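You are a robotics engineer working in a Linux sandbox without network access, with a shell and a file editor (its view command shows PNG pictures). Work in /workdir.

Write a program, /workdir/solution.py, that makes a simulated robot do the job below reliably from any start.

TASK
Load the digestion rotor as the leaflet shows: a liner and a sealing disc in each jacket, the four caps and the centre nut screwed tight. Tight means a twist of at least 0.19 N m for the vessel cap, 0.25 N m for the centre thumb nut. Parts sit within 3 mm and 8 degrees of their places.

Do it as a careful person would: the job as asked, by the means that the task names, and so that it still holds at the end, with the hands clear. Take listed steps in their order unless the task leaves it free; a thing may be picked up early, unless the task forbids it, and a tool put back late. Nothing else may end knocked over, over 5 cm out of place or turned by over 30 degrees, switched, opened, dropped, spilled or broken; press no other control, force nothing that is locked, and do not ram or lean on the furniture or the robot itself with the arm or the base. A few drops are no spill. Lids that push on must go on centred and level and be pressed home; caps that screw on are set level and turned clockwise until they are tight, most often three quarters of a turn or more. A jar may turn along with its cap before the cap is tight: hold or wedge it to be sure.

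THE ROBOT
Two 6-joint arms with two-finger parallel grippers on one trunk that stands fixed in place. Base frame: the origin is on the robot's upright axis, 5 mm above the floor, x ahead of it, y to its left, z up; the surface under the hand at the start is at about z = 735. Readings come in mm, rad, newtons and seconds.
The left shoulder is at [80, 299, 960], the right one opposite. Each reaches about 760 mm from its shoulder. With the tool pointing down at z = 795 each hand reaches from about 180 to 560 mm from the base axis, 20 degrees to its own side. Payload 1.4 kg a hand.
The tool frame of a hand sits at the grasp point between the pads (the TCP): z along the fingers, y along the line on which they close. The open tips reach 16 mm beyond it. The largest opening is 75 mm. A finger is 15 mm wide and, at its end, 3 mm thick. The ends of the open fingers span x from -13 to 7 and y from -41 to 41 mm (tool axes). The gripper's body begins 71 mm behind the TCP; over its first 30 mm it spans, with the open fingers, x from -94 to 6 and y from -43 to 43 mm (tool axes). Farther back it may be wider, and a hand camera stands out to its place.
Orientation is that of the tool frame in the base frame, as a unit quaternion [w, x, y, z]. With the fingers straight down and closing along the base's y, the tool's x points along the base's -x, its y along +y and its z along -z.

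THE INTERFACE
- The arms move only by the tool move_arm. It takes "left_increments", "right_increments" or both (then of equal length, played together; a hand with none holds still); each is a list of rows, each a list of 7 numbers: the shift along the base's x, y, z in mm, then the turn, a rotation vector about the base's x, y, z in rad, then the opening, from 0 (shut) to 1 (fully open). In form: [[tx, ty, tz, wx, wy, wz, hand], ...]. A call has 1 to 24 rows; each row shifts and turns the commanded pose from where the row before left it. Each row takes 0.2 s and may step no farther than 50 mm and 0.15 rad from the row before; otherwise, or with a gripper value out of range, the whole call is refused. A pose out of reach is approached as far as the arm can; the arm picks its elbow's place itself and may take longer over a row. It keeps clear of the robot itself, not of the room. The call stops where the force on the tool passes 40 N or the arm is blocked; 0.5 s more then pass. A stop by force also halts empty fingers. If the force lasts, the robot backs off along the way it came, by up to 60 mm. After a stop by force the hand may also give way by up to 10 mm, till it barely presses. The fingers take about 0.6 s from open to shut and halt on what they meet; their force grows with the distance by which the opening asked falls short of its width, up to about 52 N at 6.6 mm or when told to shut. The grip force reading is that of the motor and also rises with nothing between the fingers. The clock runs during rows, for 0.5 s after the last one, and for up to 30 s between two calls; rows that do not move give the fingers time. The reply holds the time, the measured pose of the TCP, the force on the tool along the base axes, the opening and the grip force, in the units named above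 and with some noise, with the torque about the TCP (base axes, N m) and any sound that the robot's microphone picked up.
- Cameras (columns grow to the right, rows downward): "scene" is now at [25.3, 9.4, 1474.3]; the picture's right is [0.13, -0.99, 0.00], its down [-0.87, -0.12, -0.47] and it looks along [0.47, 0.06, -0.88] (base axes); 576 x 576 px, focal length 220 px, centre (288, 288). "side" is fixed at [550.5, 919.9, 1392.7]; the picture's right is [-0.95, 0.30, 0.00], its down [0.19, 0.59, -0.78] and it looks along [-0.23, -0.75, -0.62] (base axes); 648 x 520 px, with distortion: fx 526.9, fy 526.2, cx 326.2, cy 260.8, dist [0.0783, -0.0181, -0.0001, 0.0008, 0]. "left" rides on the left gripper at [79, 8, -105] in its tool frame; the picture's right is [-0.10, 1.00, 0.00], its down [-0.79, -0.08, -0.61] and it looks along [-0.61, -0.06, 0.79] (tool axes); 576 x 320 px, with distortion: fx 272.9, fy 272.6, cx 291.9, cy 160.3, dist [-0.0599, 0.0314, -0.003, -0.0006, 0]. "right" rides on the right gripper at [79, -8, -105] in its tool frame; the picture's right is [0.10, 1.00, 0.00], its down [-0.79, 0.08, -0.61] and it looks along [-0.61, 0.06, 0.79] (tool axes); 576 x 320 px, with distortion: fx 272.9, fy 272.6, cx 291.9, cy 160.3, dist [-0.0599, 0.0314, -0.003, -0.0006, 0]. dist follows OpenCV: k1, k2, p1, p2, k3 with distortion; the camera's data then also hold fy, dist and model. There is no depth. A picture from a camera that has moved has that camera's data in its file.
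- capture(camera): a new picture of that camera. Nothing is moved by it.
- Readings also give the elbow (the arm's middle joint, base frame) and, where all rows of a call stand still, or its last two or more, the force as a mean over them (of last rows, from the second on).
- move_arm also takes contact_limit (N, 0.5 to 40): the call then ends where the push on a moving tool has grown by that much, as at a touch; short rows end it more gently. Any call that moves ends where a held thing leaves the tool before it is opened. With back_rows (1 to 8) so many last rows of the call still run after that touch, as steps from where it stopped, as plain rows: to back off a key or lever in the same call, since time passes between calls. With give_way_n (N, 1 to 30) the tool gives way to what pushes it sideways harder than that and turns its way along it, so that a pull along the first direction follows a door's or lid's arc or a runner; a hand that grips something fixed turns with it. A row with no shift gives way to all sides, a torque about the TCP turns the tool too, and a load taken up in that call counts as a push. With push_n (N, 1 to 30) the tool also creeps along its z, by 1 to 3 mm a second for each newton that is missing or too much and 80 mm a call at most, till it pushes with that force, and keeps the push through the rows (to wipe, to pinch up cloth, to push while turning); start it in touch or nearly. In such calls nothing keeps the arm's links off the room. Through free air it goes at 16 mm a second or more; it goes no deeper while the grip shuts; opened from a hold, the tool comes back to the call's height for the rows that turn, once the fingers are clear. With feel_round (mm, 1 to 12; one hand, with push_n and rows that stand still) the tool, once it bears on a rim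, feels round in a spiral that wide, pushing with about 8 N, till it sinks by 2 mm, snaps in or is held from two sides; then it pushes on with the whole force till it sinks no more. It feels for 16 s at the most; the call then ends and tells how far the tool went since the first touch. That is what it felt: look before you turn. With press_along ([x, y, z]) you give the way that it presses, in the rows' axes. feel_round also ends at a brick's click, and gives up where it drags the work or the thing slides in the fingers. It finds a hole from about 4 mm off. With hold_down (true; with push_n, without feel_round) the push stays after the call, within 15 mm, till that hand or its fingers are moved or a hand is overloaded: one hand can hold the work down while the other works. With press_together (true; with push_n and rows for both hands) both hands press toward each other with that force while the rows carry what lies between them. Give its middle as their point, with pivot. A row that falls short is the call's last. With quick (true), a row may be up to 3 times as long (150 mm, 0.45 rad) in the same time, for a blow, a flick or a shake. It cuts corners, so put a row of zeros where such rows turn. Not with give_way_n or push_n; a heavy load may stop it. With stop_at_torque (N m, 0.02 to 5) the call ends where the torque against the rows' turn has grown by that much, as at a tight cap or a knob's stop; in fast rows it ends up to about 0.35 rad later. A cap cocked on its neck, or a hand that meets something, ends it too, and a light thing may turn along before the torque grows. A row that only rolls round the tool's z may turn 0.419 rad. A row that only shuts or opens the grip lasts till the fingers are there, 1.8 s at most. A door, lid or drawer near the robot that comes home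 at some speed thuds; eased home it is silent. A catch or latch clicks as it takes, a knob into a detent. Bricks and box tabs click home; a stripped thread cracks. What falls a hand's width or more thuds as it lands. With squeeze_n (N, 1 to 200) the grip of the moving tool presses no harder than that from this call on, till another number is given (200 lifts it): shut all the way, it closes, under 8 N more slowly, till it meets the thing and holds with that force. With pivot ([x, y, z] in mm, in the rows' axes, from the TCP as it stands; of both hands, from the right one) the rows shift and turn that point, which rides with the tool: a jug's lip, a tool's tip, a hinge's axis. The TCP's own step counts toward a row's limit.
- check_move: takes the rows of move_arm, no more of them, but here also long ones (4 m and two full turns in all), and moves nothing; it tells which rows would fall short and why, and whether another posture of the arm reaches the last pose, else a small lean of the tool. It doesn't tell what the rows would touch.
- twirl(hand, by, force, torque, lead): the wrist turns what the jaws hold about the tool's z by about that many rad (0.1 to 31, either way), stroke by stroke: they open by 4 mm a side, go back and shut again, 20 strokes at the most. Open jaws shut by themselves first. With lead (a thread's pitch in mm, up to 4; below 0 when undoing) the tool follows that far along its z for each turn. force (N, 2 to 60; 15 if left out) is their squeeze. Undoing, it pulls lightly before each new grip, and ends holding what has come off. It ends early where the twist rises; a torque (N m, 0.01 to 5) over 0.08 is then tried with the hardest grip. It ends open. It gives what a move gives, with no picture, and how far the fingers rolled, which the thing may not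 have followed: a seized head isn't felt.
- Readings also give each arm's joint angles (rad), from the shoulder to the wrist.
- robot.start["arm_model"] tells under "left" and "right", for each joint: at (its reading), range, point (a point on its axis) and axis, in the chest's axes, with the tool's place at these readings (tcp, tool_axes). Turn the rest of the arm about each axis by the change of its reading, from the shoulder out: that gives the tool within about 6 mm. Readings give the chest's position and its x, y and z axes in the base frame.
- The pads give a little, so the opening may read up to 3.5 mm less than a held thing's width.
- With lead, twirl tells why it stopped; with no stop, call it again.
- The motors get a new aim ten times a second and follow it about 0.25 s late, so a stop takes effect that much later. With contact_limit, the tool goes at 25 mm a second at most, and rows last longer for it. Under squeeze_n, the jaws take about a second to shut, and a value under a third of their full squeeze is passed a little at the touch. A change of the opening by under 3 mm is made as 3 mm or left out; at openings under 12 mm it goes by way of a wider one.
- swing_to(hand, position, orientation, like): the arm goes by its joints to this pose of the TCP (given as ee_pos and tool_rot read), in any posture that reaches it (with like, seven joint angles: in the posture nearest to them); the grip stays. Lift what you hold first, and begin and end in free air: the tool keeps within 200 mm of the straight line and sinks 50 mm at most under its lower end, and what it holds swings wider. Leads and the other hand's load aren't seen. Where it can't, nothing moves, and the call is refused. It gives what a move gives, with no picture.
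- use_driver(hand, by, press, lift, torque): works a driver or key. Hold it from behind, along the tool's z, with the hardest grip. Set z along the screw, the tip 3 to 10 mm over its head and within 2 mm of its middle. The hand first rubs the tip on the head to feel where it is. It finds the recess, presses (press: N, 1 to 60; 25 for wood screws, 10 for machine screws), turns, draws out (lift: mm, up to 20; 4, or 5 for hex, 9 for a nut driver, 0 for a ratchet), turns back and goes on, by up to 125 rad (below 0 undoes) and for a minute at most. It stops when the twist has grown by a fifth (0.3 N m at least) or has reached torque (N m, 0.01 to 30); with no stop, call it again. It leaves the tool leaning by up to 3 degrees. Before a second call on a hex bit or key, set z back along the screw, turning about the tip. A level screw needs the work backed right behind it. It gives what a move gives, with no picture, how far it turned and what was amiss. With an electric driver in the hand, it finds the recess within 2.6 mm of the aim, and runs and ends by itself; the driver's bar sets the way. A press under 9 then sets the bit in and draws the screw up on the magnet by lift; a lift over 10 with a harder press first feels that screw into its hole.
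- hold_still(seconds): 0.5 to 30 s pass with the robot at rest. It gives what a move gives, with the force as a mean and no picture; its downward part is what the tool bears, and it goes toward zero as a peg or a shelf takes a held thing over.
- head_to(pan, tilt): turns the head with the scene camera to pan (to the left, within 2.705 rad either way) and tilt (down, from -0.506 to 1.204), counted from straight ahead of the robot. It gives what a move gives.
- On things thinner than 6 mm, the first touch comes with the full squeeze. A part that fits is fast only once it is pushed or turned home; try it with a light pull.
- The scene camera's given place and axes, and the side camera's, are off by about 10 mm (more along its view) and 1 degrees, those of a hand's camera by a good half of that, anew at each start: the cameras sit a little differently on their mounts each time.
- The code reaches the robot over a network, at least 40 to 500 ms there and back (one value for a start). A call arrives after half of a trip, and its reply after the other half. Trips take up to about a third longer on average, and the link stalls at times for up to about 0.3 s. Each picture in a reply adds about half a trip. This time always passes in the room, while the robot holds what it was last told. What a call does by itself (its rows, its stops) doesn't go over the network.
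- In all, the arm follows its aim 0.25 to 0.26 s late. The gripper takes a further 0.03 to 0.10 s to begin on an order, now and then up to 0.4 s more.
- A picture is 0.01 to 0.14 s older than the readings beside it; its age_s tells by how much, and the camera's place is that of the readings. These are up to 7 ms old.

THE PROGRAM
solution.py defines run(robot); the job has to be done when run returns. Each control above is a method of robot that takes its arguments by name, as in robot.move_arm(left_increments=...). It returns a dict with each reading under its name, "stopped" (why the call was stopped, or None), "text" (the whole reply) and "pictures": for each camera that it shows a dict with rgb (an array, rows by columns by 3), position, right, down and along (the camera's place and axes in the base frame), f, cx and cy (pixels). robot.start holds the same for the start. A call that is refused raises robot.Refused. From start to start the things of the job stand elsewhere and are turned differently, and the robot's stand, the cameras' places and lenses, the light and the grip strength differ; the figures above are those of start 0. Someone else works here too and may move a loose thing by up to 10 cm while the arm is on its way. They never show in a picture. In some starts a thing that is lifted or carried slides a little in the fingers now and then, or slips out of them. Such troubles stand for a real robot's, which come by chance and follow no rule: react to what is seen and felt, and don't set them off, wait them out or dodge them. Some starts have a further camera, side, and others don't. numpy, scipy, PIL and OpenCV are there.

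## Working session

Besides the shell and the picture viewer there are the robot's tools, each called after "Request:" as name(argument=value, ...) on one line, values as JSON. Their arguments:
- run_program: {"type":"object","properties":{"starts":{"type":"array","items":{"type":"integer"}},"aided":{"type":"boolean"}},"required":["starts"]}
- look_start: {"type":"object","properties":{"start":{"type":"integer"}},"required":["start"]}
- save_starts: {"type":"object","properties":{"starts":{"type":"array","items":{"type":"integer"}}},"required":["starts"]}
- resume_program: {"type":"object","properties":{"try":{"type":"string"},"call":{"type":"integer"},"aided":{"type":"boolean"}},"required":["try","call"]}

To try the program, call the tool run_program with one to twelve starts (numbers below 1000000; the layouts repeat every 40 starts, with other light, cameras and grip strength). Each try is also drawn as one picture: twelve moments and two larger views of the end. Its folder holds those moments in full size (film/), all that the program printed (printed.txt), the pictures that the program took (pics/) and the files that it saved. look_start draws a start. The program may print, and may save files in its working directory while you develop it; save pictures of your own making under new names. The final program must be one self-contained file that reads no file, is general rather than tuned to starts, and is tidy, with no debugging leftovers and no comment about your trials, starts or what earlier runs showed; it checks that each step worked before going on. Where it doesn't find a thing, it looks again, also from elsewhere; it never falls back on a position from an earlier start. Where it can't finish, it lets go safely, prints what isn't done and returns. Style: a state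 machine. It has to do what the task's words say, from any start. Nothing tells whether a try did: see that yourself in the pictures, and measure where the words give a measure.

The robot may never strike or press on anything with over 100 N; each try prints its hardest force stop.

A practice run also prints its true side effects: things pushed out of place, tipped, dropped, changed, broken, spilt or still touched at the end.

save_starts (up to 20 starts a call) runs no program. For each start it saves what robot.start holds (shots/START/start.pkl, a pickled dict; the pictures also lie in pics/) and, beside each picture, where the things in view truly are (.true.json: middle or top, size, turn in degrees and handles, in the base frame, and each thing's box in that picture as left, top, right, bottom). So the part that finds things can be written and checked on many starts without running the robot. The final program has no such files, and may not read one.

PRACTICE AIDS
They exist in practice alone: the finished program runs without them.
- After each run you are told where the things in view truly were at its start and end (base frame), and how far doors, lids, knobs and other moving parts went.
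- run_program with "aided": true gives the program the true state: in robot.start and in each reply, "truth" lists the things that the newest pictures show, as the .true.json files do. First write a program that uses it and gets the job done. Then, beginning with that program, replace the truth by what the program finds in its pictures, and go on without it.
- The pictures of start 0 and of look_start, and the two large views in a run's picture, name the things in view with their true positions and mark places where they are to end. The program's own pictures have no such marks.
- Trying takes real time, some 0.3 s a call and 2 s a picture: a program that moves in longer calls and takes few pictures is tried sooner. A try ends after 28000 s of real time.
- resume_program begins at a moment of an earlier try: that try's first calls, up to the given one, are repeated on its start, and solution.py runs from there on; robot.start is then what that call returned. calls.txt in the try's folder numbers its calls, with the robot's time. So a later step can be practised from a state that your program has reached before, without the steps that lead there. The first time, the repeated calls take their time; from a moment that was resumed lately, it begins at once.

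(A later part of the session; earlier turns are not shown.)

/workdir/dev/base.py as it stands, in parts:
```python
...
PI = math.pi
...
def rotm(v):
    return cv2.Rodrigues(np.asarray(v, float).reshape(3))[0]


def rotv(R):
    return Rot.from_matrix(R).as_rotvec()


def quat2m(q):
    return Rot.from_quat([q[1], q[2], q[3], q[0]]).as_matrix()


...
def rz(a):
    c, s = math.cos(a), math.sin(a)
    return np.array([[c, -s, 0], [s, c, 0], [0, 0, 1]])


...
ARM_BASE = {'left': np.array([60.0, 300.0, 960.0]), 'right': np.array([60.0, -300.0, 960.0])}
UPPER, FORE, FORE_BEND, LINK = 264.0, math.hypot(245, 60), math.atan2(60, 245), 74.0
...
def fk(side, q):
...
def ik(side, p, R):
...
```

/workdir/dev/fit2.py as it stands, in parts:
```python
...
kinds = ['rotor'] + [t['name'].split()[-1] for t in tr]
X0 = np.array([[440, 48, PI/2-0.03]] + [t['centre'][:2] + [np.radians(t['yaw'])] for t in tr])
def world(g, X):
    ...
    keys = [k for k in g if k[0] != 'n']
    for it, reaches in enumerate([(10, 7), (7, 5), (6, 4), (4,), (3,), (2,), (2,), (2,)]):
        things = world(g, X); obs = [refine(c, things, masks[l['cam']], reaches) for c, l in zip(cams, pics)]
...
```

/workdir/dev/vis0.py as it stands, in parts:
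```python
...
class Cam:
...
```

View /workdir/v/a.png

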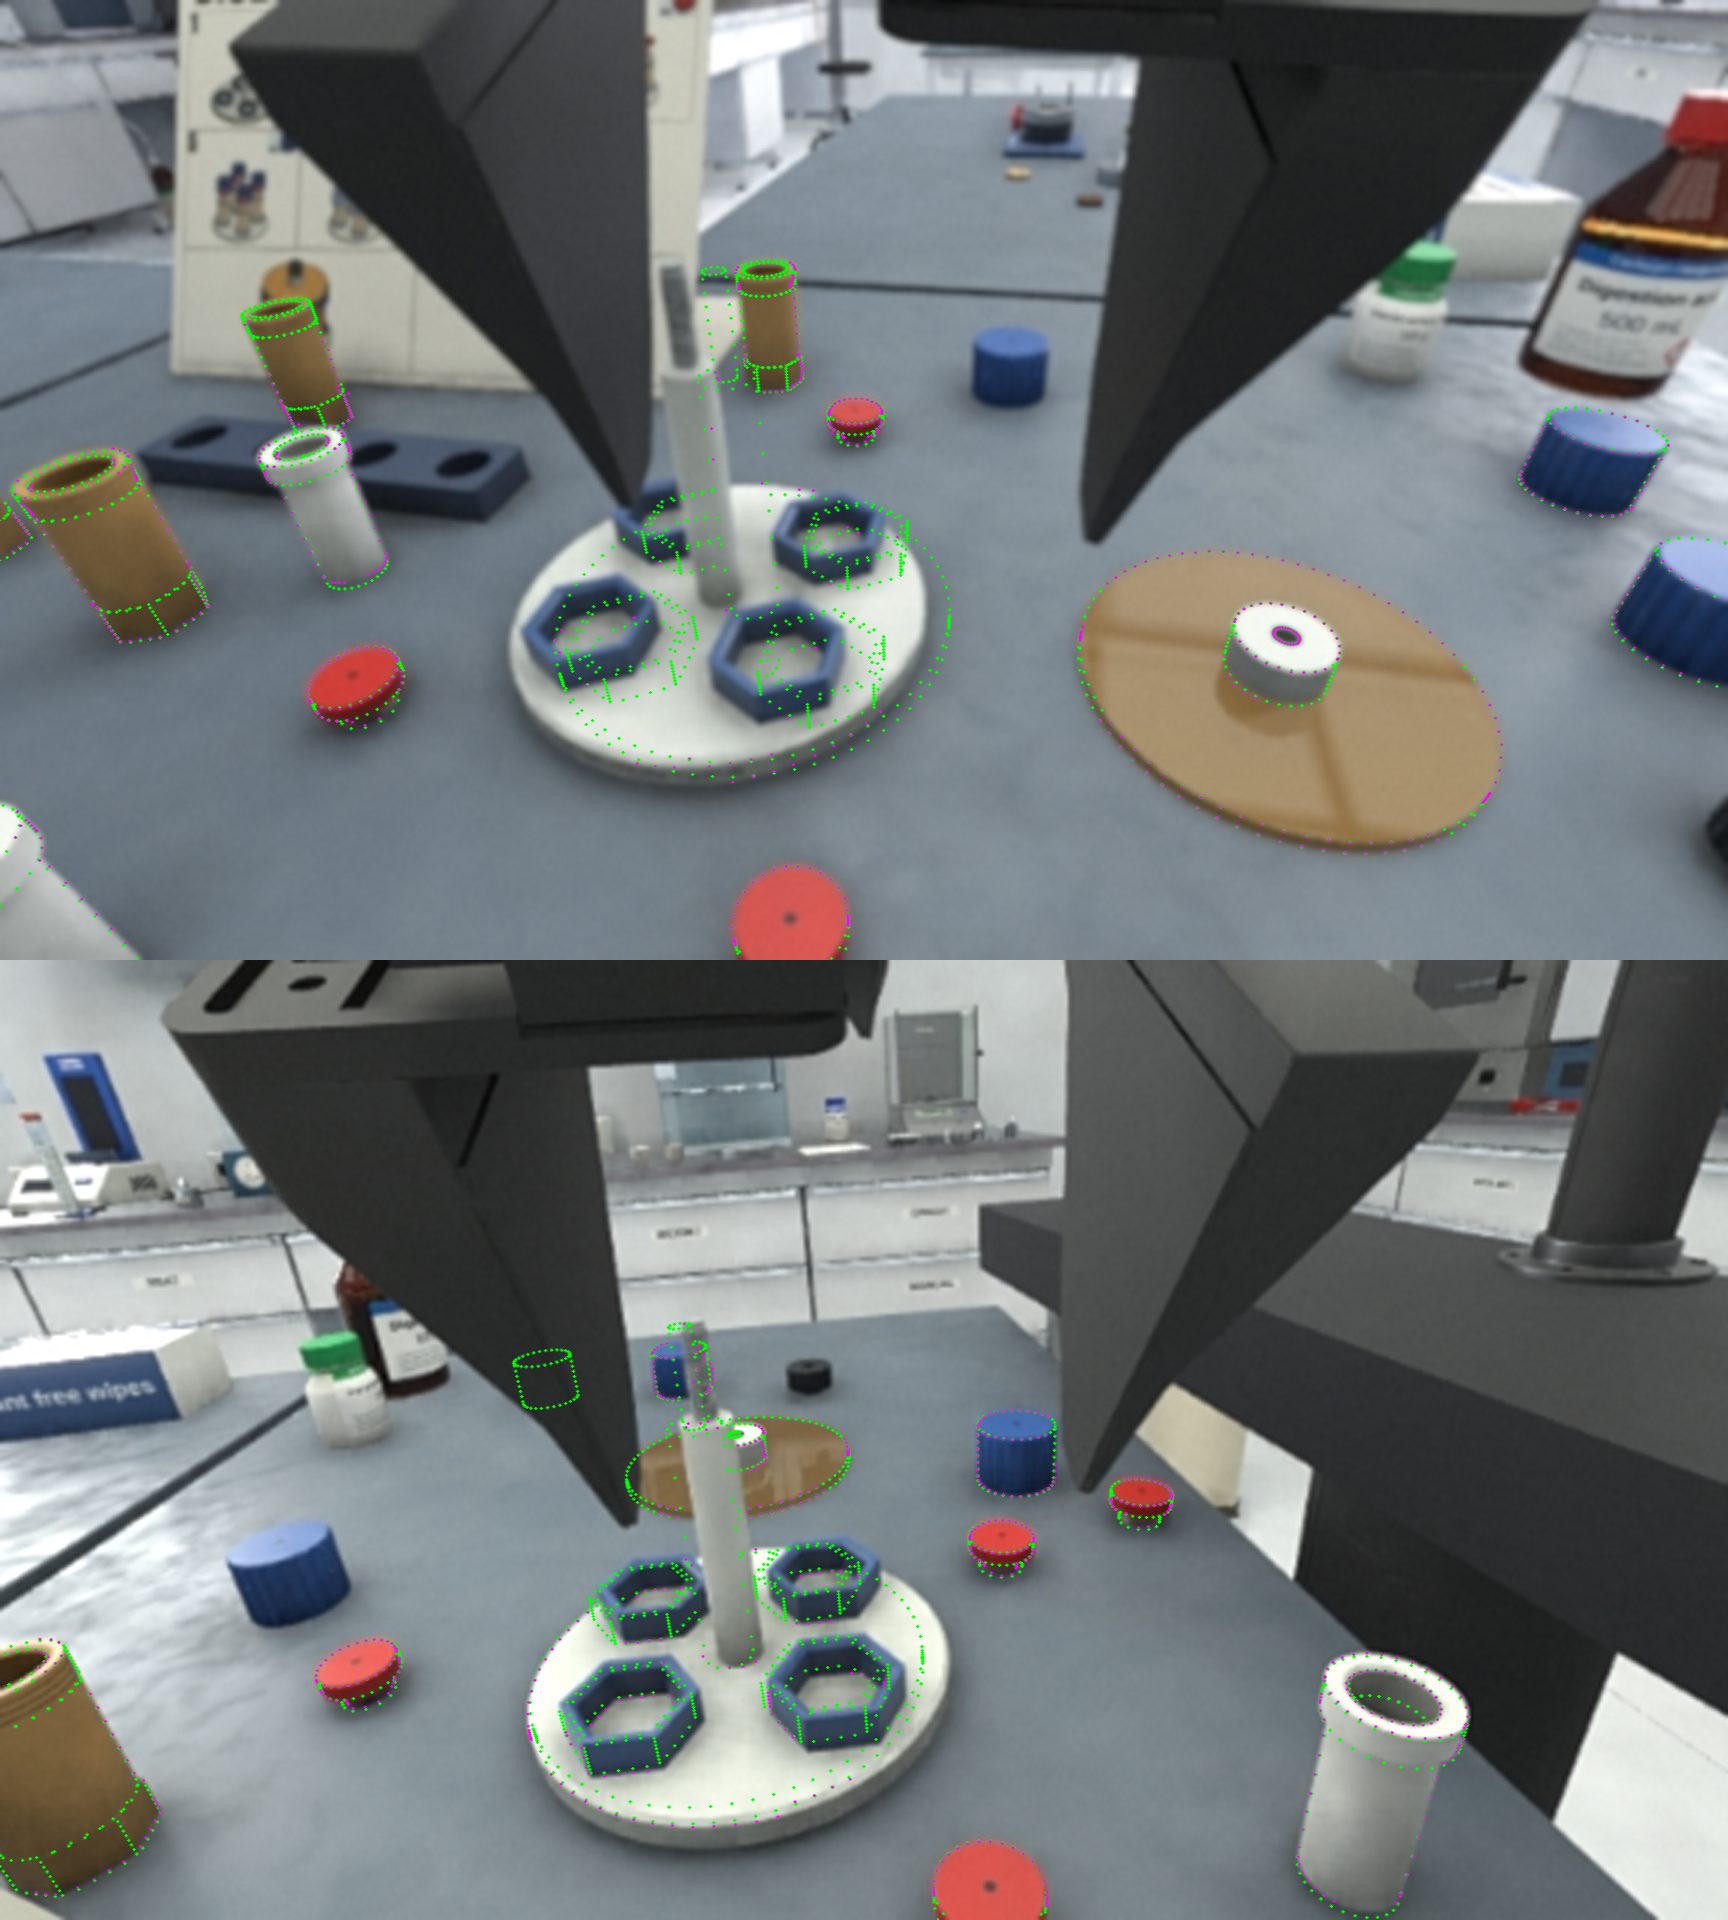

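```bash
cd /workdir/dev; export OMP_NUM_THREADS=1 OPENBLAS_NUM_THREADS=1; sed -i 's/\[\[440, 48, PI\/2-0.03\]\]/[[438, 68, PI\/2-0.03]]/; s/\[(10, 7), (7, 5), (6, 4), (4,), (3,), (2,), (2,), (2,)\]/[(10, 7), (7, 5), (6,), (4,), (4,), (3,), (3,), (2,), (2,)]/' fit2.py; time python3 fit2.py
```

```text
0 med 0.7480025855561436 37795 [436.51  67.63   1.5 ]
1 med 0.37475934363050917 35425 [435.88  67.48   1.49]
2 med 0.28389452039037927 38829 [435.7   67.45   1.49]
3 med 0.2697096590766567 37957 [435.67  67.43   1.49]
4 med 0.2645770600914704 38778 [435.67  67.43   1.49]
5 med 0.25572167243511795 38657 [435.65  67.41   1.49]
6 med 0.25518594057286426 39017 [435.66  67.4    1.49]
7 med 0.24320791537017858 38372 [435.62  67.38   1.49]
8 med 0.23927421771008928 38664 [435.61  67.38   1.49]
{'pr': 87.96, 'ph': 15.58, 'sr': 22.82, 'sb': 18.5, 'sh': 31.58, 'sx': 39.04, 'qr': 9.82, 'qh': 124.89, 'tr': 4.38, 'th': 163.14, 'jr': 18.21, 'jb': 14.06, 'jf': 16.98, 'jfh': 19.54, 'jn': 18.76, 'jnh': 68.97, 'lr': 14.08, 'lb': 11.13, 'lf': 17.2, 'lfh': 62.39, 'dr': 16.35, 'dh': 10.63, 'dp': 11.0, 'cr': 23.66, 'hr': 75.89, 'hh': 5.89, 'ur': 19.08, 'ub': 4.73, 'nr': 20.0, 'nh': 20.0, 'nb': 5.0}
[[-2.39 -0.03  0.08  0.11 -0.15  0.16 -0.21  0.06 -0.02  0.13  0.01  0.12 -0.06 -0.16 -0.06  0.05 -0.04]
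 [-0.62 -0.02 -0.01 -0.18  0.09  0.03  0.07 -0.01  0.03 -0.06  0.09 -0.08  0.12  0.03 -0.02 -0.04 -0.05]
 [-0.05  0.    0.   -0.   -0.    0.    0.   -0.    0.    0.   -0.    0.   -0.   -0.    0.    0.    0.  ]]
[(731, 0.27), (755, 0.22), (733, 0.24), (690, 0.22), (670, 0.22), (658, 0.25), (712, 0.24), (701, 0.24), (679, 0.27), (683, 0.27), (805, 0.23), (610, 0.19), (646, 0.19), (739, 0.3), (610, 0.19), (667, 0.2), (514, 0.18), (795, 0.19), (773, 0.23), (646, 0.2), (642, 0.25), (656, 0.21), (599, 0.17), (832, 0.24), (930, 0.23), (743, 0.23), (762, 0.25), (655, 0.28), (927, 0.25), (706, 0.24), (734, 0.26), (621, 0.24), (916, 0.27), (848, 0.24), (1041, 0.24), (803, 0.29), (722, 0.24), (779, 0.23), (791, 0.28), (868, 0.26), (728, 0.24), (880, 0.21), (599, 0.22), (705, 0.31), (826, 0.26), (795, 0.26), (892, 0.26), (881, 0.29), (651, 0.3), (832, 0.26), (686, 0.2), (797, 0.24)]
real	1m58.262s
user	1m55.760s
sys	0m1.647s
```

View /workdir/v/a.png

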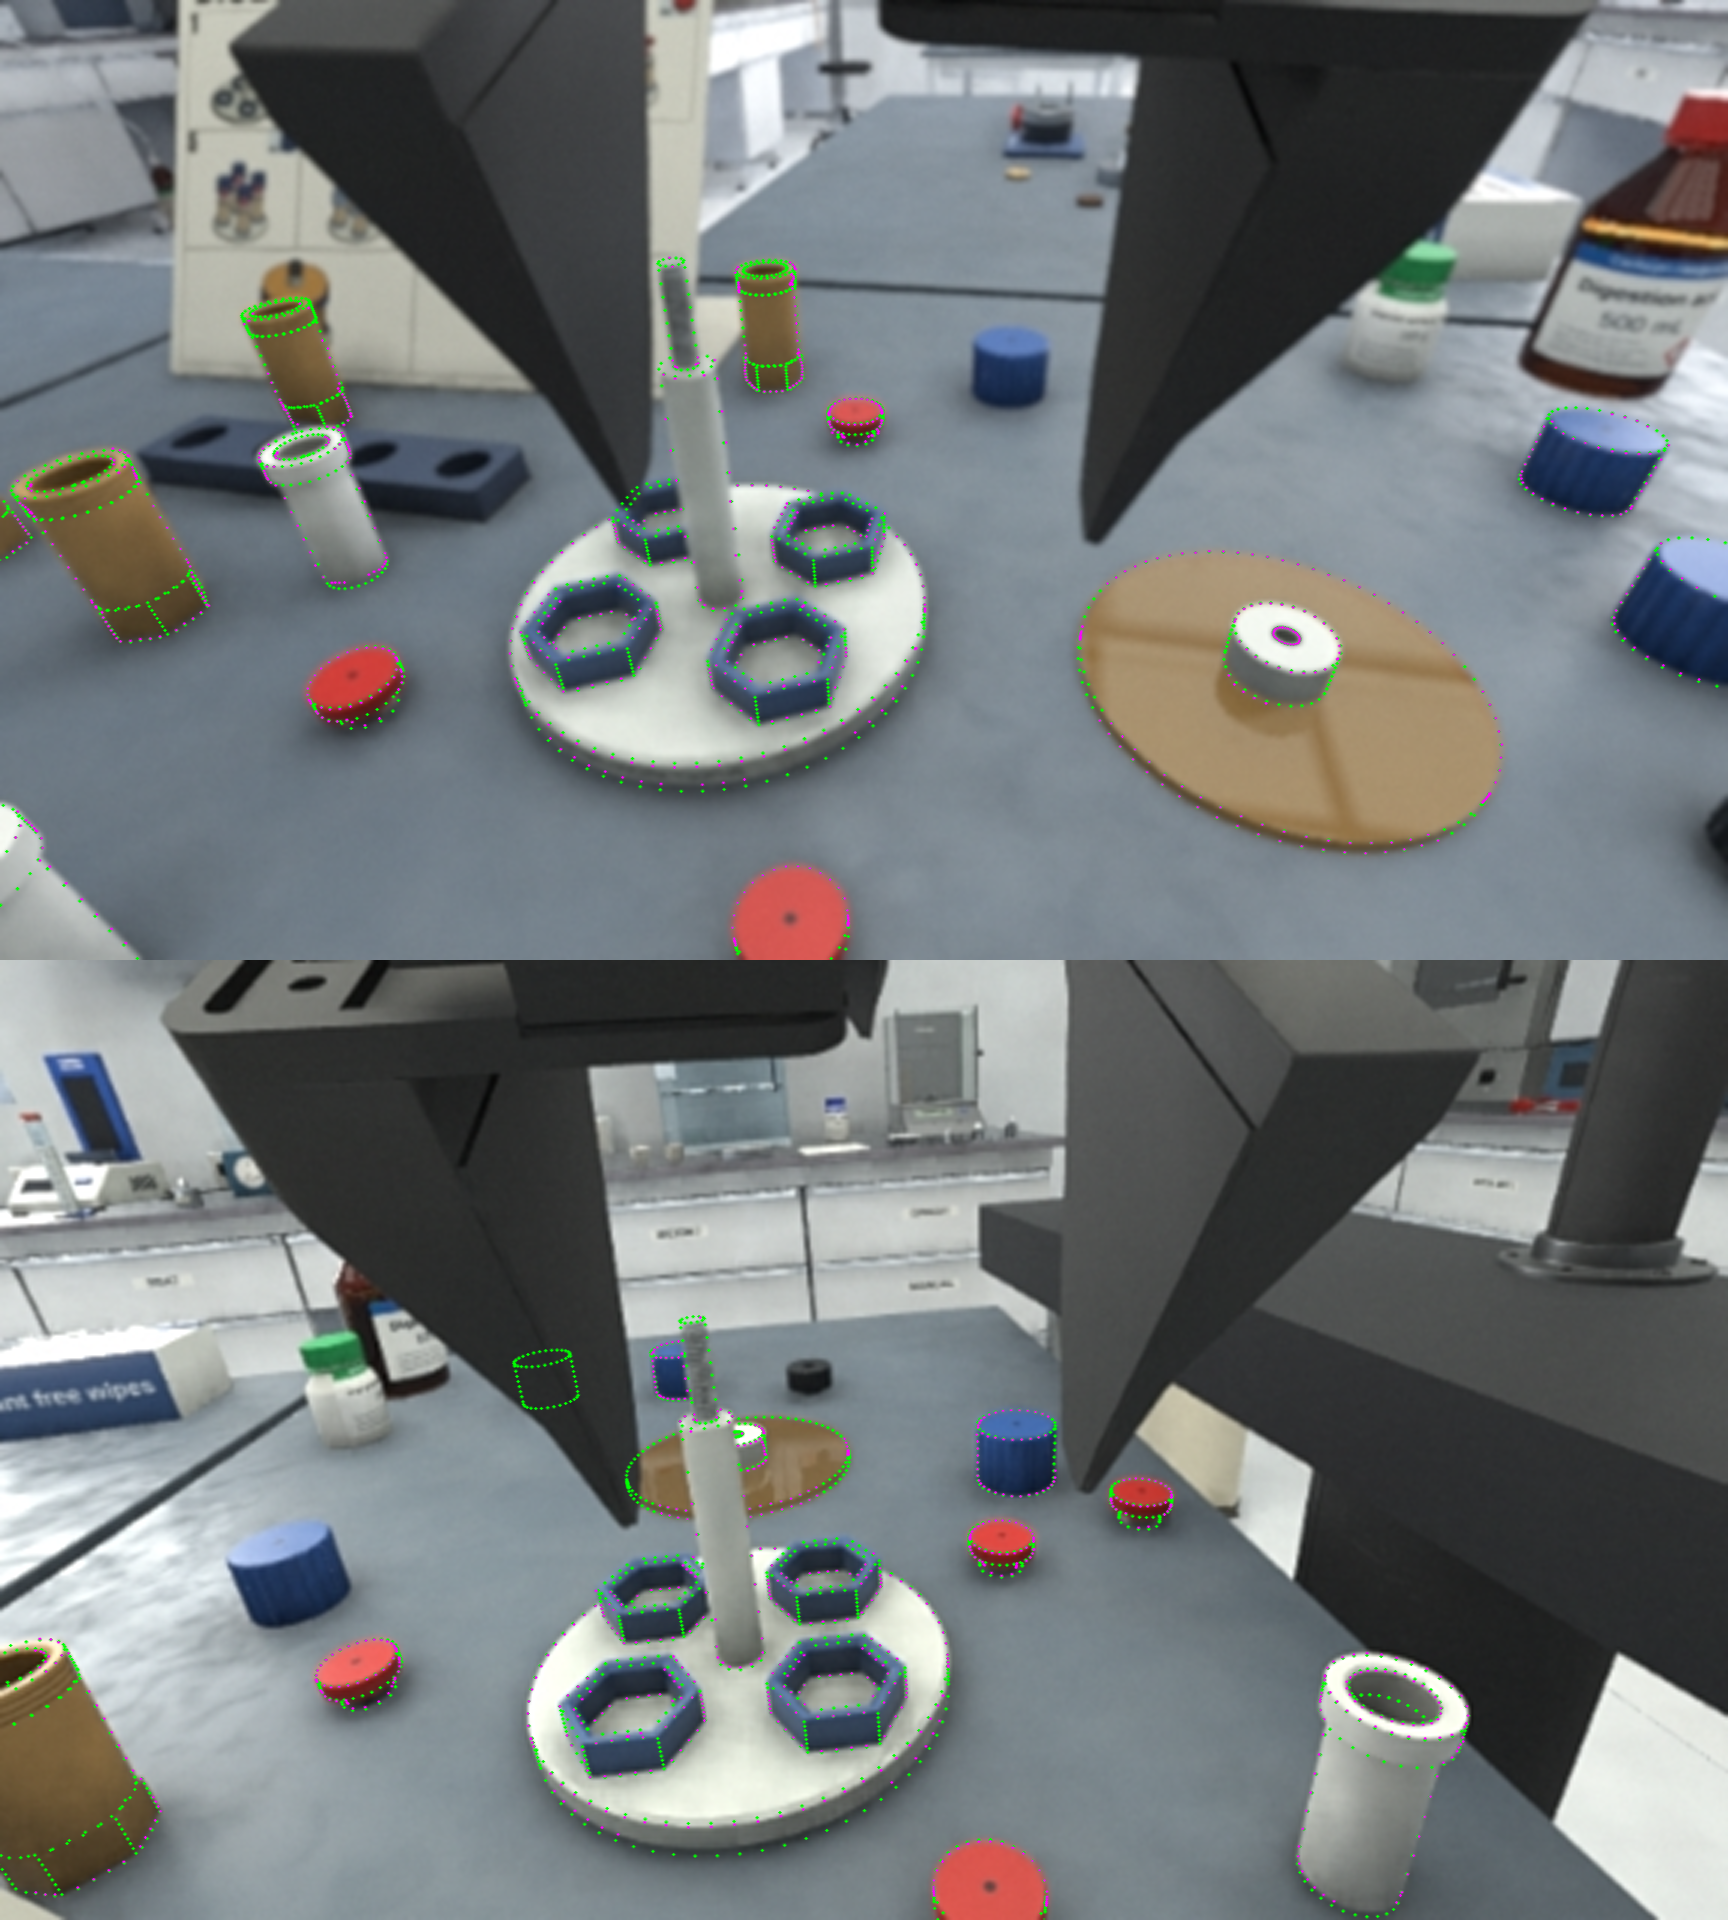

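```bash
cd /workdir/dev; export OMP_NUM_THREADS=1; cat > fit3.py <<'E'
from vis0 import *
import pickle
np.set_printoptions(precision=2, suppress=True, linewidth=200)
LOG = pickle.load(open('../runs/006_start0/log.pkl', 'rb'))
pics = [l for l in LOG if l['tag'] == 'rotor']
g, X, poses = pickle.load(open('ba0.pkl', 'rb'))
for side in ('left', 'right'):
    D = []
    for l, (R, t) in zip(pics, poses):
        if l['cam'] != side: continue
        c = Cam(l['pic']); p = np.array(l['d'][side + '_ee_pos']); Rt = quat2m(l['d'][side + '_tool_rot'])
        D.append((p, Rt, c.R, c.t, R, t, l['cq']))
    Rm = Rot.from_matrix([d[1].T @ d[2] for d in D]).mean().as_matrix(); tms = np.array([(d[3] - d[0]) @ d[1] for d in D]); tm = tms.mean(0)
    print(side, tm, tms.std(0), np.degrees(np.std([rotv(d[1].T @ d[2] @ Rm.T) for d in D], 0)))
    for p, Rt, cR, ct, R, t, cq in D:
        Rt = cR @ Rm.T; q = ik(side, p, Rt)
        RT = R @ Rm.T; pT = t - RT @ tm
        print(q, 'rot', np.degrees(rotv(RT @ Rt.T) @ rz(q[0])), 'tcp', (pT - p) @ rz(q[0]), 'dq', np.degrees(ik(side, pT, RT) - q), 'lag', np.sign(cq - q).astype(int))
E
python3 fit3.py
```

```text
left [  79.94    8.57 -104.41] [0.15 0.19 0.16] [0.05 0.05 0.07]
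[-0.05  0.26  1.76  1.07 -0.53 -1.6 ] rot [ 1.2   2.75 -0.93] tcp [ 1.01  1.06 -4.65] dq [-0.38  3.07 -3.22  3.23  1.17 -0.67] lag [-1  1  1 -1 -1 -1]
[-0.49 -0.33  2.27  0.69 -0.18 -0.29] rot [ 1.23  3.03 -0.8 ] tcp [-0.61  7.1  -8.42] dq [ 1.02  3.09 -1.21  1.54  0.27 -2.23] lag [-1 -1  1 -1  1  1]
[-0.58  0.42  1.29  1.28  0.    1.58] rot [ 1.1   2.89 -1.05] tcp [-3.46  5.79 -7.56] dq [ 0.43  2.23 -2.03  2.68  0.93 -1.6 ] lag [-1  1 -1  1  1  1]
[-0.33  0.6   1.06  1.27 -0.25 -0.58] rot [ 1.22  3.05 -1.3 ] tcp [-1.08  2.2  -5.67] dq [-0.21  3.62 -4.77  4.51  1.   -1.33] lag [ 1  1 -1  1 -1 -1]
[-0.67 -0.13  2.05  0.7   0.08 -0.24] rot [ 1.18  3.43 -0.85] tcp [-1.94  8.99 -8.09] dq [ 1.26  2.59 -1.35  1.97  0.05 -2.44] lag [-1 -1  1 -1  1  1]
[-0.76  0.4   1.38  1.15  0.08 -1.62] rot [ 1.21  3.68 -0.95] tcp [-0.65  8.54 -6.76] dq [ 0.83  3.09 -3.28  3.67  0.87 -1.99] lag [-1  1  1 -1  1 -1]
[-0.18 -0.15  2.28  0.57 -0.36 -0.43] rot [ 1.29  2.86 -1.09] tcp [ 0.59  2.11 -8.15] dq [-0.23  3.4  -1.97  1.92  0.83 -1.39] lag [ 1 -1  1 -1 -1  1]
[-0.29  0.2   1.87  0.68 -0.35 -0.62] rot [ 1.19  2.95 -0.8 ] tcp [ 0.49  4.6  -7.51] dq [ 0.24  3.1  -2.93  3.28  0.75 -1.48] lag [-1  1 -1  1  1 -1]
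[-0.21  0.57  1.35  1.38 -0.54 -1.64] rot [ 1.11  2.37 -1.63] tcp [ 1.43  0.03 -3.37] dq [-0.54  3.35 -4.35  3.89  1.27 -1.01] lag [ 1  1 -1  1 -1 -1]
[-0.34  0.42  1.35  1.22 -0.17  0.98] rot [ 1.    2.82 -0.99] tcp [-2.51  4.2  -6.94] dq [ 0.19  2.47 -2.33  2.89  0.84 -1.32] lag [-1 -1 -1 -1  1  1]
[-0.51  0.21  1.64  1.13 -0.02  1.38] rot [ 1.    2.91 -1.06] tcp [-3.14  5.72 -7.04] dq [ 0.52  2.22 -1.63  2.34  0.77 -1.71] lag [-1 -1  1 -1  1  1]
[-0.86  0.57  1.04  1.37  0.17 -0.02] rot [ 0.94  3.47 -1.  ] tcp [-4.05 10.24 -4.46] dq [ 0.95  2.54 -2.71  3.26  0.7  -2.09] lag [-1  1 -1  1  1 -1]
[-0.43  0.46  1.31  1.41 -0.27  1.4 ] rot [ 1.15  2.45 -1.46] tcp [-1.76  2.16 -5.68] dq [-0.19  2.53 -2.62  2.85  1.23 -1.23] lag [ 1 -1  1  1 -1  1]
[-0.14  0.12  2.1   0.7  -0.57 -0.85] rot [ 1.28  2.8  -1.25] tcp [ 0.54  0.41 -6.18] dq [-0.58  3.24 -2.81  2.94  1.12 -1.05] lag [ 1 -1  1 -1 -1 -1]
[-0.44  0.3   1.63  1.19 -0.29 -1.14] rot [ 1.04  2.82 -1.17] tcp [ 0.2   5.76 -3.76] dq [ 0.37  2.98 -2.97  3.26  1.04 -1.61] lag [-1  1 -1  1  1 -1]
[-0.62  0.29  1.44  1.25 -0.04  0.17] rot [ 0.96  3.11 -1.07] tcp [-3.04  7.71 -5.38] dq [ 0.7   2.36 -1.81  2.62  0.73 -1.89] lag [-1 -1 -1  1  1  1]
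[-0.68  0.03  1.72  1.24 -0.04 -1.67] rot [ 1.44  3.4  -1.06] tcp [-1.06  7.82 -5.09] dq [ 0.78  2.68 -1.9   2.67  1.25 -1.99] lag [-1 -1  1 -1 -1 -1]
[-0.35  0.52  1.1   1.43 -0.15  0.1 ] rot [ 1.09  2.89 -1.43] tcp [-1.91  2.96 -4.13] dq [-0.14  2.93 -3.39  3.55  1.   -1.36] lag [ 1  1 -1  1 -1  1]
[-0.23  0.03  2.12  0.56 -0.37 -1.04] rot [ 1.36  3.04 -1.06] tcp [ 1.23  1.84 -8.65] dq [-0.23  3.41 -2.7   2.83  0.92 -1.38] lag [ 1 -1  1 -1 -1 -1]
[-0.46  0.66  0.95  1.38 -0.18 -1.47] rot [ 1.1   3.31 -1.1 ] tcp [-0.17  5.15 -6.66] dq [ 0.28  4.45 -6.23  5.36  0.95 -1.51] lag [-1  1 -1  1  1 -1]
[-0.12  0.19  1.93  0.69 -0.51 -0.67] rot [ 1.21  2.86 -1.18] tcp [ 0.93  0.07 -8.19] dq [-0.5   3.3  -2.92  3.02  0.94 -1.15] lag [ 1 -1  1 -1 -1  1]
[-0.36  0.27  1.59  0.97 -0.3  -1.29] rot [ 1.27  3.1  -0.85] tcp [ 0.72  4.56 -7.58] dq [ 0.22  3.23 -3.29  3.58  0.92 -1.45] lag [-1  1 -1  1  1 -1]
[-0.5   0.52  1.15  1.34  0.07 -0.19] rot [ 0.84  3.24 -1.11] tcp [-1.74  6.97 -3.58] dq [ 0.55  2.98 -3.5   3.62  0.67 -1.75] lag [-1  1 -1  1  1  1]
[-0.77  0.33  1.52  1.33  0.32  1.63] rot [ 0.79  3.13 -1.23] tcp [-4.85  8.6  -4.52] dq [ 0.96  1.73 -1.13  1.8   0.95 -2.26] lag [-1 -1  1 -1  1  1]
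[-0.89  0.11  1.78  0.97  0.33  0.89] rot [ 1.12  3.59 -0.9 ] tcp [-5.05 10.39 -6.77] dq [ 1.29  2.   -1.02  1.78  0.57 -2.54] lag [-1 -1  1 -1 -1 -1]
[-0.91  0.07  1.92  0.81  0.32  0.39] rot [ 1.05  3.68 -0.86] tcp [-5.15 11.41 -6.02] dq [ 1.54  2.04 -1.07  1.81  0.32 -2.77] lag [-1 -1  1 -1 -1 -1]
right [  78.21   -8.28 -103.32] [0.18 0.16 0.17] [0.05 0.05 0.05]
[0.68 0.8  0.73 1.41 0.11 1.65] rot [-1.91  2.68 -0.51] tcp [ -2.86 -10.34  -9.28] dq [-0.55  2.92 -3.36  3.15 -1.89  0.39] lag [ 1  1 -1  1  1  1]
[ 0.71  0.23  1.62  0.94 -0.01  0.24] rot [-0.77  3.01 -0.36] tcp [-5.55 -6.54 -9.61] dq [-0.66  1.69 -0.32  1.63 -0.65  0.53] lag [ 1 -1  1 -1 -1 -1]
[ 0.93  0.2   1.83  0.8  -0.21 -0.86] rot [-0.36  2.22 -0.27] tcp [ -4.37  -5.75 -10.91] dq [-0.76  1.51  0.33  0.26 -0.22  0.59] lag [ 1 -1  1 -1 -1 -1]
[0.75 0.44 1.32 1.24 0.03 1.33] rot [-1.69  2.73 -0.18] tcp [-4.46 -8.97 -7.39] dq [-0.58  1.68 -0.69  1.74 -1.65  0.59] lag [-1  1 -1  1  1  1]
[ 0.94  0.57  1.09  1.17 -0.25 -0.7 ] rot [-0.42  2.43 -0.29] tcp [ -4.25  -5.38 -10.69] dq [-0.53  1.32  0.02  0.99 -0.34  0.37] lag [ 1  1 -1 -1 -1 -1]
[ 0.99  0.41  1.48  1.18 -0.39 -1.56] rot [-0.52  1.77 -0.04] tcp [-2.73 -7.06 -9.65] dq [-0.82  1.22  0.42 -0.21 -0.49  0.88] lag [ 1 -1  1  1 -1 -1]
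[0.5  0.33 1.65 0.9  0.49 0.67] rot [-1.58  3.06  0.1 ] tcp [-4.59 -2.62 -9.84] dq [ 0.29  2.06 -1.15  2.25 -1.57  0.21] lag [-1 -1  1 -1  1  1]
[0.89 0.61 0.94 1.47 0.01 0.79] rot [-1.35  2.99 -0.36] tcp [-6.39 -9.03 -7.01] dq [-0.69  1.43 -0.44  1.99 -1.33  0.47] lag [-1  1 -1  1 -1  1]
[ 0.75  0.72  0.92  1.38  0.09 -0.42] rot [-0.87  2.51  0.06] tcp [-6.14 -1.89 -7.98] dq [ 0.09  1.08  0.04  1.4  -0.87  0.06] lag [-1  1 -1  1  1 -1]
[ 0.93  0.33  1.56  0.96 -0.2  -0.3 ] rot [-0.46  2.69 -0.41] tcp [ -6.14  -6.52 -10.2 ] dq [-0.77  1.37  0.25  0.97 -0.36  0.48] lag [ 1 -1  1 -1 -1  1]
[ 1.02  0.45  1.35  1.23 -0.1   1.21] rot [-1.61  2.88 -0.48] tcp [ -6.74 -13.08  -6.76] dq [-1.23  1.33 -0.1   1.53 -1.56  0.91] lag [ 1  1 -1  1  1  1]
[ 1.04  0.49  1.23  1.37 -0.21  1.42] rot [-1.61  2.58 -0.47] tcp [ -5.91 -13.24  -5.29] dq [-1.28  1.07  0.1   1.2  -1.61  0.9 ] lag [ 1  1 -1  1 -1  1]
[ 1.14  0.28  1.66  0.76 -0.36 -0.32] rot [-0.44  2.81 -0.38] tcp [ -6.26  -8.11 -11.93] dq [-1.02  1.39  0.39  0.73 -0.16  0.82] lag [ 1 -1  1 -1 -1 -1]
[ 0.9   0.13  1.8   0.84 -0.21 -0.82] rot [-0.49  2.26  0.01] tcp [ -3.62  -4.04 -11.33] dq [-0.44  1.49  0.39  0.24 -0.32  0.61] lag [-1 -1  1  1  1  1]
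[ 1.02  0.63  0.94  1.39 -0.17 -0.08] rot [-0.81  2.87 -0.49] tcp [-7.24 -7.7  -8.22] dq [-0.72  0.97  0.5   1.33 -0.78  0.36] lag [ 1  1 -1  1  1  1]
[ 1.08  0.64  1.06  1.34 -0.45  1.49] rot [-1.47  2.62 -0.57] tcp [ -4.77 -14.33  -5.16] dq [-1.44  1.26 -0.33  1.18 -1.42  1.12] lag [ 1 -1  1 -1 -1  1]
[ 1.16  0.61  1.33  1.22 -0.53  1.13] rot [-1.52  2.44 -0.46] tcp [ -7.63 -14.1   -3.41] dq [-1.52  0.51  0.97  0.34 -1.6   1.16] lag [ 1 -1  1 -1 -1 -1]
[ 0.7  -0.04  2.1   0.61  0.06  0.32] rot [-1.06  3.04 -0.24] tcp [ -4.34  -5.33 -10.24] dq [-0.4   2.2  -0.54  1.41 -0.9   0.6 ] lag [-1 -1  1 -1  1 -1]
[ 0.89  0.07  1.88  0.86 -0.25 -0.85] rot [-0.32  2.08 -0.25] tcp [ -3.5   -5.98 -10.81] dq [-0.89  1.42  0.57 -0.1  -0.12  0.74] lag [-1  1 -1  1 -1  1]
[0.72 0.06 1.91 0.7  0.23 0.32] rot [-1.13  3.1  -0.22] tcp [ -4.48  -4.17 -11.57] dq [-0.13  2.04 -0.48  1.63 -1.06  0.42] lag [-1 -1  1 -1  1  1]
[ 0.53  0.53  1.34  1.15  0.22 -0.38] rot [-0.74  2.44  0.08] tcp [-4.74 -0.02 -7.49] dq [ 0.29  1.43 -0.49  1.47 -0.75 -0.13] lag [-1  1 -1  1 -1 -1]
[0.42 0.74 0.89 1.41 0.31 1.13] rot [-1.76  2.79  0.14] tcp [-4.15 -4.36 -7.92] dq [ 0.12  2.36 -2.32  2.8  -1.75  0.15] lag [-1  1 -1  1  1  1]
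[0.47 0.61 1.38 1.2  0.5  1.6 ] rot [-2.08  2.59 -0.01] tcp [-3.17 -7.65 -9.29] dq [-0.21  2.21 -1.62  2.04 -2.1   0.08] lag [ 1 -1  1 -1  1  1]
[0.46 0.42 1.39 1.04 0.48 0.57] rot [-1.4   3.09  0.08] tcp [ -4.45  -1.77 -10.79] dq [ 0.31  2.   -1.07  2.24 -1.41  0.17] lag [-1 -1 -1 -1 -1 -1]
[ 0.71  0.4   1.43  1.17  0.04 -1.7 ] rot [-0.73  1.69 -0.32] tcp [  0.01  -3.24 -10.07] dq [-0.15  1.61 -0.4   0.47 -0.75 -0.07] lag [-1 -1  1  1 -1 -1]
[ 0.8   0.62  1.08  1.36 -0.2  -0.78] rot [-0.45  2.01 -0.36] tcp [-4.83 -4.81 -8.45] dq [-0.48  0.82  0.74  0.42 -0.45  0.15] lag [ 1  1 -1  1 -1  1]
```

```bash
cd /workdir/dev; export OMP_NUM_THREADS=1; cat > fit4.py <<'E'
from vis0 import *
import pickle
np.set_printoptions(precision=2, suppress=True, linewidth=200)
def grav(q):
    a, s, e, w, b, c = q; f = s + e - FORE_BEND; pitch = s + e + w - PI
    t4 = -(0.5 * 50 + 1.0 * (74 + 60 * math.cos(b))) * math.sin(pitch)
    t3 = t4 + (1.9 + 0.5) * FORE * math.sin(f); t2 = t3 + (2.9 + .7) * UPPER * math.sin(s)
    t5 = -1.0 * 60 * math.sin(b) * math.cos(pitch)
    return np.array([0, t2, t3, t4, t5, 0]) * 9.81e-3
GROUPS = dict(off=(6, .03), sag=(6, .004), base=(6, None), mount=(6, None), lag=(6, .005), gsign=(6, .01), lagp=(6, .3), length=(3, 1.5), gain=(6, .005))
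def model(side, q, lag, P, Rm, tm):
    tq = grav(q)
    qq = q + P['off'] + P['sag'] * tq * [1, 1, 1, 4, 4, 4] + P['lag'] * np.tanh(lag / .002) + P['gsign'] * np.tanh(tq / .05) * [0, 0, 0, 1, 1, 0] + P['lagp'] * lag + P['gain'] * (q - [0, .4, 1.4, 1.1, 0, 0])
    p, R = fk(side, qq); a, s, e = qq[:3]; f = s + e - FORE_BEND
    p = p + rz(a) @ (P['length'][0] * np.array([math.sin(s), 0, math.cos(s)]) + P['length'][1] * np.array([math.sin(f), 0, math.cos(f)]) + [P['length'][2], 0, 0])
    B = rotm(P['base'][:3]); p = ARM_BASE[side] + B @ (p - ARM_BASE[side]) + P['base'][3:]; R = B @ R
    return p + R @ (tm + P['mount'][3:]), R @ rotm(P['mount'][:3]) @ Rm
def fit(side, D, use):
    Rm = Rot.from_matrix([d[1].T @ d[2] for d in D]).mean().as_matrix(); tm = np.mean([(d[3] - d[0]) @ d[1] for d in D], 0)
    sig = {k: np.full(n, s) if s else (np.array([.01] * 3 + [3] * 3) if k == 'base' else np.array([.01] * 3 + [8] * 3)) for k, (n, s) in GROUPS.items()}
    Q = [ik(side, d[0], d[2] @ Rm.T) for d in D]
    def unpack(x):
        P = {k: 0 * s for k, s in sig.items()}; i = 0
        for k in use: P[k] = x[i:i + len(sig[k])] * sig[k]; i += len(sig[k])
        return P
    def res(x):
        P = unpack(x); out = []
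        for q, d in zip(Q, D):
            t, R = model(side, q, d[6] - q, P, Rm, tm)
            v = np.array([0, 0, 200.])
            out.append(np.r_[np.degrees(rotv(d[4] @ R.T) @ rz(q[0])), (d[5] + d[4] @ v - t - R @ v) @ rz(q[0])])
        return np.array(out)
    r = least_squares(lambda x: np.r_[(res(x) / [.08, .08, .08, .3, .3, .3]).ravel(), x], np.zeros(sum(len(sig[k]) for k in use)))
    P = unpack(r.x); print(side, use, 'rms', res(r.x).std(0))
    for k in use: print('     ', k, P[k] * ([57.3] * 3 + [1] * 3 if k in ('base', 'mount') else 1 if k in ('length', 'lagp') else 57.3))
    return res(r.x)
if __name__ == '__main__':
    LOG = pickle.load(open('../runs/006_start0/log.pkl', 'rb'))
    pics = [l for l in LOG if l['tag'] == 'rotor']
    g, X, poses = pickle.load(open('ba0.pkl', 'rb'))
    for side in ('left', 'right'):
        D = []
        for l, (R, t) in zip(pics, poses):
            if l['cam'] != side: continue
            c = Cam(l['pic']); p = np.array(l['d'][side + '_ee_pos']); Rt = quat2m(l['d'][side + '_tool_rot'])
            D.append((p, Rt, c.R, c.t, R, t, l['cq']))
        for use in (['off', 'mount'], ['off', 'mount', 'sag'], ['off', 'mount', 'sag', 'base'], ['off', 'mount', 'sag', 'gain'], ['off', 'mount', 'sag', 'gain', 'lag'], ['off', 'mount', 'sag', 'base', 'lag', 'gsign', 'gain', 'length', 'lagp']):
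            r = fit(side, D, use)
        print(r.T)
E
python3 fit4.py
```

```text
left ['off', 'mount'] rms [0.18 0.13 0.16 1.91 2.   2.12]
      off [ 0.33  1.95 -2.63  3.61  1.02 -1.43]
      mount [ 0.39  0.19  0.14 -0.5   1.72  5.76]
left ['off', 'mount', 'sag'] rms [0.27 0.34 0.15 1.24 1.58 0.79]
      off [ 0.3   3.16 -4.57  3.58  1.15 -1.41]
      mount [ 0.35  0.18  0.14 -0.23  1.64  5.38]
      sag [ 0.   -0.11  0.28  0.09 -0.37  0.  ]
left ['off', 'mount', 'sag', 'base'] rms [0.09 0.09 0.16 0.32 0.8  0.36]
      off [-0.26 -0.19  0.69  3.09  0.76 -0.87]
      mount [0.22 0.03 0.08 0.55 1.18 3.68]
      sag [-0.    0.03 -0.14  0.17  0.1  -0.  ]
      base [ 0.24 -0.2  -0.03 12.28 -1.13 -1.82]
left ['off', 'mount', 'sag', 'gain'] rms [0.14 0.25 0.22 0.91 1.06 0.81]
      off [-0.21  2.52 -6.32  3.75  1.01 -1.44]
      mount [0.31 0.05 0.14 0.23 1.56 4.84]
      sag [ 0.   -0.    0.48  0.09  0.08 -0.  ]
      gain [-1.07  0.11  0.97  0.88  0.16 -0.08]
left ['off', 'mount', 'sag', 'gain', 'lag'] rms [0.12 0.24 0.18 0.94 0.72 0.7 ]
      off [-0.13  2.07 -6.98  3.74  1.05 -1.42]
      mount [0.35 0.04 0.14 0.15 1.71 4.75]
      sag [ 0.    0.05  0.59  0.08  0.03 -0.  ]
      gain [-0.74  0.01  0.95  0.84  0.11 -0.09]
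      lag [-0.18 -0.08  0.04  0.04 -0.07  0.03]
left ['off', 'mount', 'sag', 'base', 'lag', 'gsign', 'gain', 'length', 'lagp'] rms [0.05 0.04 0.05 0.2  0.19 0.16]
      off [-0.28 -0.22 -0.66  3.21  0.76 -0.9 ]
      mount [0.24 0.01 0.08 0.41 1.37 3.44]
      sag [-0.    0.07  0.06  0.08  0.11 -0.  ]
      base [ 0.1  -0.44 -0.03 10.68 -0.72 -2.09]
      lag [-0.22 -0.03  0.02 -0.02 -0.07 -0.05]
      gsign [ 0.   -0.   -0.    0.1   0.05 -0.  ]
      gain [ 0.02 -0.04  0.07 -0.03 -0.03  0.02]
      length [-0.35  0.62  0.77]
      lagp [ 0.05 -0.04 -0.07 -0.08 -0.03  0.02]
[[-0.01 -0.02 -0.01  0.04 -0.    0.   -0.02  0.04  0.01  0.   -0.08  0.09  0.01  0.04  0.03  0.02  0.06  0.08 -0.06 -0.06 -0.07  0.    0.04 -0.07 -0.04 -0.09]
 [ 0.09 -0.04  0.02 -0.04 -0.06  0.03 -0.04  0.02 -0.04 -0.09 -0.05  0.    0.03  0.04 -0.04 -0.05  0.05 -0.01 -0.01  0.07 -0.02  0.03 -0.02 -0.01  0.06  0.03]
 [ 0.14 -0.02 -0.02  0.02 -0.   -0.03  0.03 -0.02  0.02  0.03 -0.03 -0.01  0.02 -0.03 -0.07 -0.   -0.03  0.05 -0.   -0.08 -0.   -0.   -0.02 -0.06  0.04  0.1 ]
 [ 0.1  -0.05 -0.12 -0.3  -0.16  0.42  0.14 -0.2   0.15 -0.16  0.02  0.11  0.16 -0.19  0.3  -0.07 -0.09 -0.07 -0.1  -0.09  0.2   0.04  0.05 -0.38  0.44 -0.13]
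 [ 0.22 -0.02 -0.11 -0.21  0.04  0.28  0.05  0.17  0.14  0.31  0.15  0.04  0.21 -0.22  0.05 -0.36  0.12 -0.11  0.04 -0.28 -0.28  0.03 -0.26  0.06 -0.21  0.32]
 [ 0.   -0.02 -0.09  0.23  0.06 -0.01 -0.03  0.05  0.27 -0.    0.12  0.07  0.04  0.22  0.06 -0.19  0.1  -0.25 -0.08 -0.28 -0.4  -0.14  0.27  0.03 -0.11  0.04]]
right ['off', 'mount'] rms [0.18 0.18 0.14 1.27 1.35 1.22]
      off [-0.41  0.95 -1.34  2.36 -1.17  0.27]
      mount [-0.51  0.78 -0.03  2.51 -0.01  7.28]
right ['off', 'mount', 'sag'] rms [0.18 0.2  0.14 1.03 1.2  0.78]
      off [-0.42  1.45 -4.42  2.54 -1.21  0.27]
      mount [-0.57  0.69 -0.03  2.59  0.13  7.93]
      sag [ 0.   -0.04  0.45  0.07 -0.04  0.  ]
right ['off', 'mount', 'sag', 'base'] rms [0.09 0.08 0.14 0.31 0.77 0.46]
      off [ 0.19 -0.55  0.16  1.89 -0.9  -0.36]
      mount [-0.45  0.58  0.03  3.19  0.69  7.22]
      sag [0.   0.03 0.04 0.12 0.19 0.  ]
      base [-0.34 -0.28  0.02  8.69  0.73  0.55]
right ['off', 'mount', 'sag', 'gain'] rms [0.11 0.19 0.17 0.8  0.92 0.66]
      off [ 0.17  0.38 -4.41  2.53 -1.21  0.29]
      mount [-0.54  0.63 -0.04  2.8   0.33  6.81]
      sag [ 0.    0.1   0.42  0.07  0.05 -0.  ]
      gain [-0.75 -0.34  0.75  0.59 -0.17 -0.05]
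right ['off', 'mount', 'sag', 'gain', 'lag'] rms [0.1  0.18 0.14 0.76 0.82 0.65]
      off [ 0.01  0.44 -4.36  2.5  -1.23  0.27]
      mount [-0.54  0.61 -0.03  2.75  0.21  6.74]
      sag [-0.    0.09  0.42  0.08  0.02  0.  ]
      gain [-0.51 -0.33  0.68  0.64 -0.19 -0.02]
      lag [-0.11 -0.01  0.03 -0.01 -0.04 -0.04]
right ['off', 'mount', 'sag', 'base', 'lag', 'gsign', 'gain', 'length', 'lagp'] rms [0.07 0.06 0.06 0.23 0.49 0.29]
      off [ 0.39  0.13 -0.24  1.41 -0.95 -0.44]
      mount [-0.43  0.54  0.04  3.16  0.69  6.55]
      sag [-0.    0.03  0.11  0.1   0.19 -0.  ]
      base [-0.14 -0.43  0.04  8.1  -0.88  3.21]
      lag [-0.07 -0.01  0.    0.02 -0.01 -0.04]
      gsign [ 0.   -0.   -0.    0.06 -0.02 -0.  ]
      gain [-0.14 -0.01 -0.03  0.03 -0.17  0.02]
      length [-0.7   0.84 -0.4 ]
      lagp [-0.21 -0.05 -0.03 -0.04 -0.07 -0.05]
[[-0.02  0.06  0.05  0.09 -0.03  0.04 -0.04 -0.01 -0.1   0.03  0.07  0.06 -0.08 -0.02 -0.04  0.07 -0.13 -0.13  0.07 -0.12 -0.01 -0.    0.08 -0.04  0.03  0.01]
 [-0.02  0.05 -0.05 -0.01 -0.01  0.06  0.04  0.05 -0.05  0.03  0.07 -0.04  0.03 -0.07  0.12  0.03 -0.09  0.08 -0.09 -0.   -0.07 -0.03  0.09  0.02 -0.03 -0.12]
 [-0.    0.03 -0.01 -0.01  0.02  0.03  0.06 -0.03  0.05  0.05 -0.02 -0.01  0.02  0.08 -0.03  0.02  0.    0.01 -0.15  0.07  0.07  0.06 -0.13 -0.06 -0.14 -0.  ]
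 [-0.18 -0.35 -0.17  0.19  0.1  -0.07  0.17  0.41 -0.43 -0.07  0.21  0.17  0.24 -0.1   0.11  0.16 -0.41  0.14 -0.    0.11  0.1   0.07  0.38 -0.1  -0.4  -0.3 ]
 [-0.18  0.25  0.12  0.13  0.62  0.14  0.27 -0.41  0.14  0.3  -0.69  0.01  0.52  0.07 -0.35 -0.02  0.22  0.65 -1.27  0.58  0.74  0.19 -0.39 -0.29 -1.16 -0.16]
 [-0.08  0.35 -0.37  0.2   0.09 -0.05  0.28  0.27 -0.05 -0.14  0.27  0.43  0.06 -0.26 -0.05  0.1   0.1   0.56 -0.84  0.19 -0.17 -0.02 -0.03 -0.22 -0.11 -0.47]]
```

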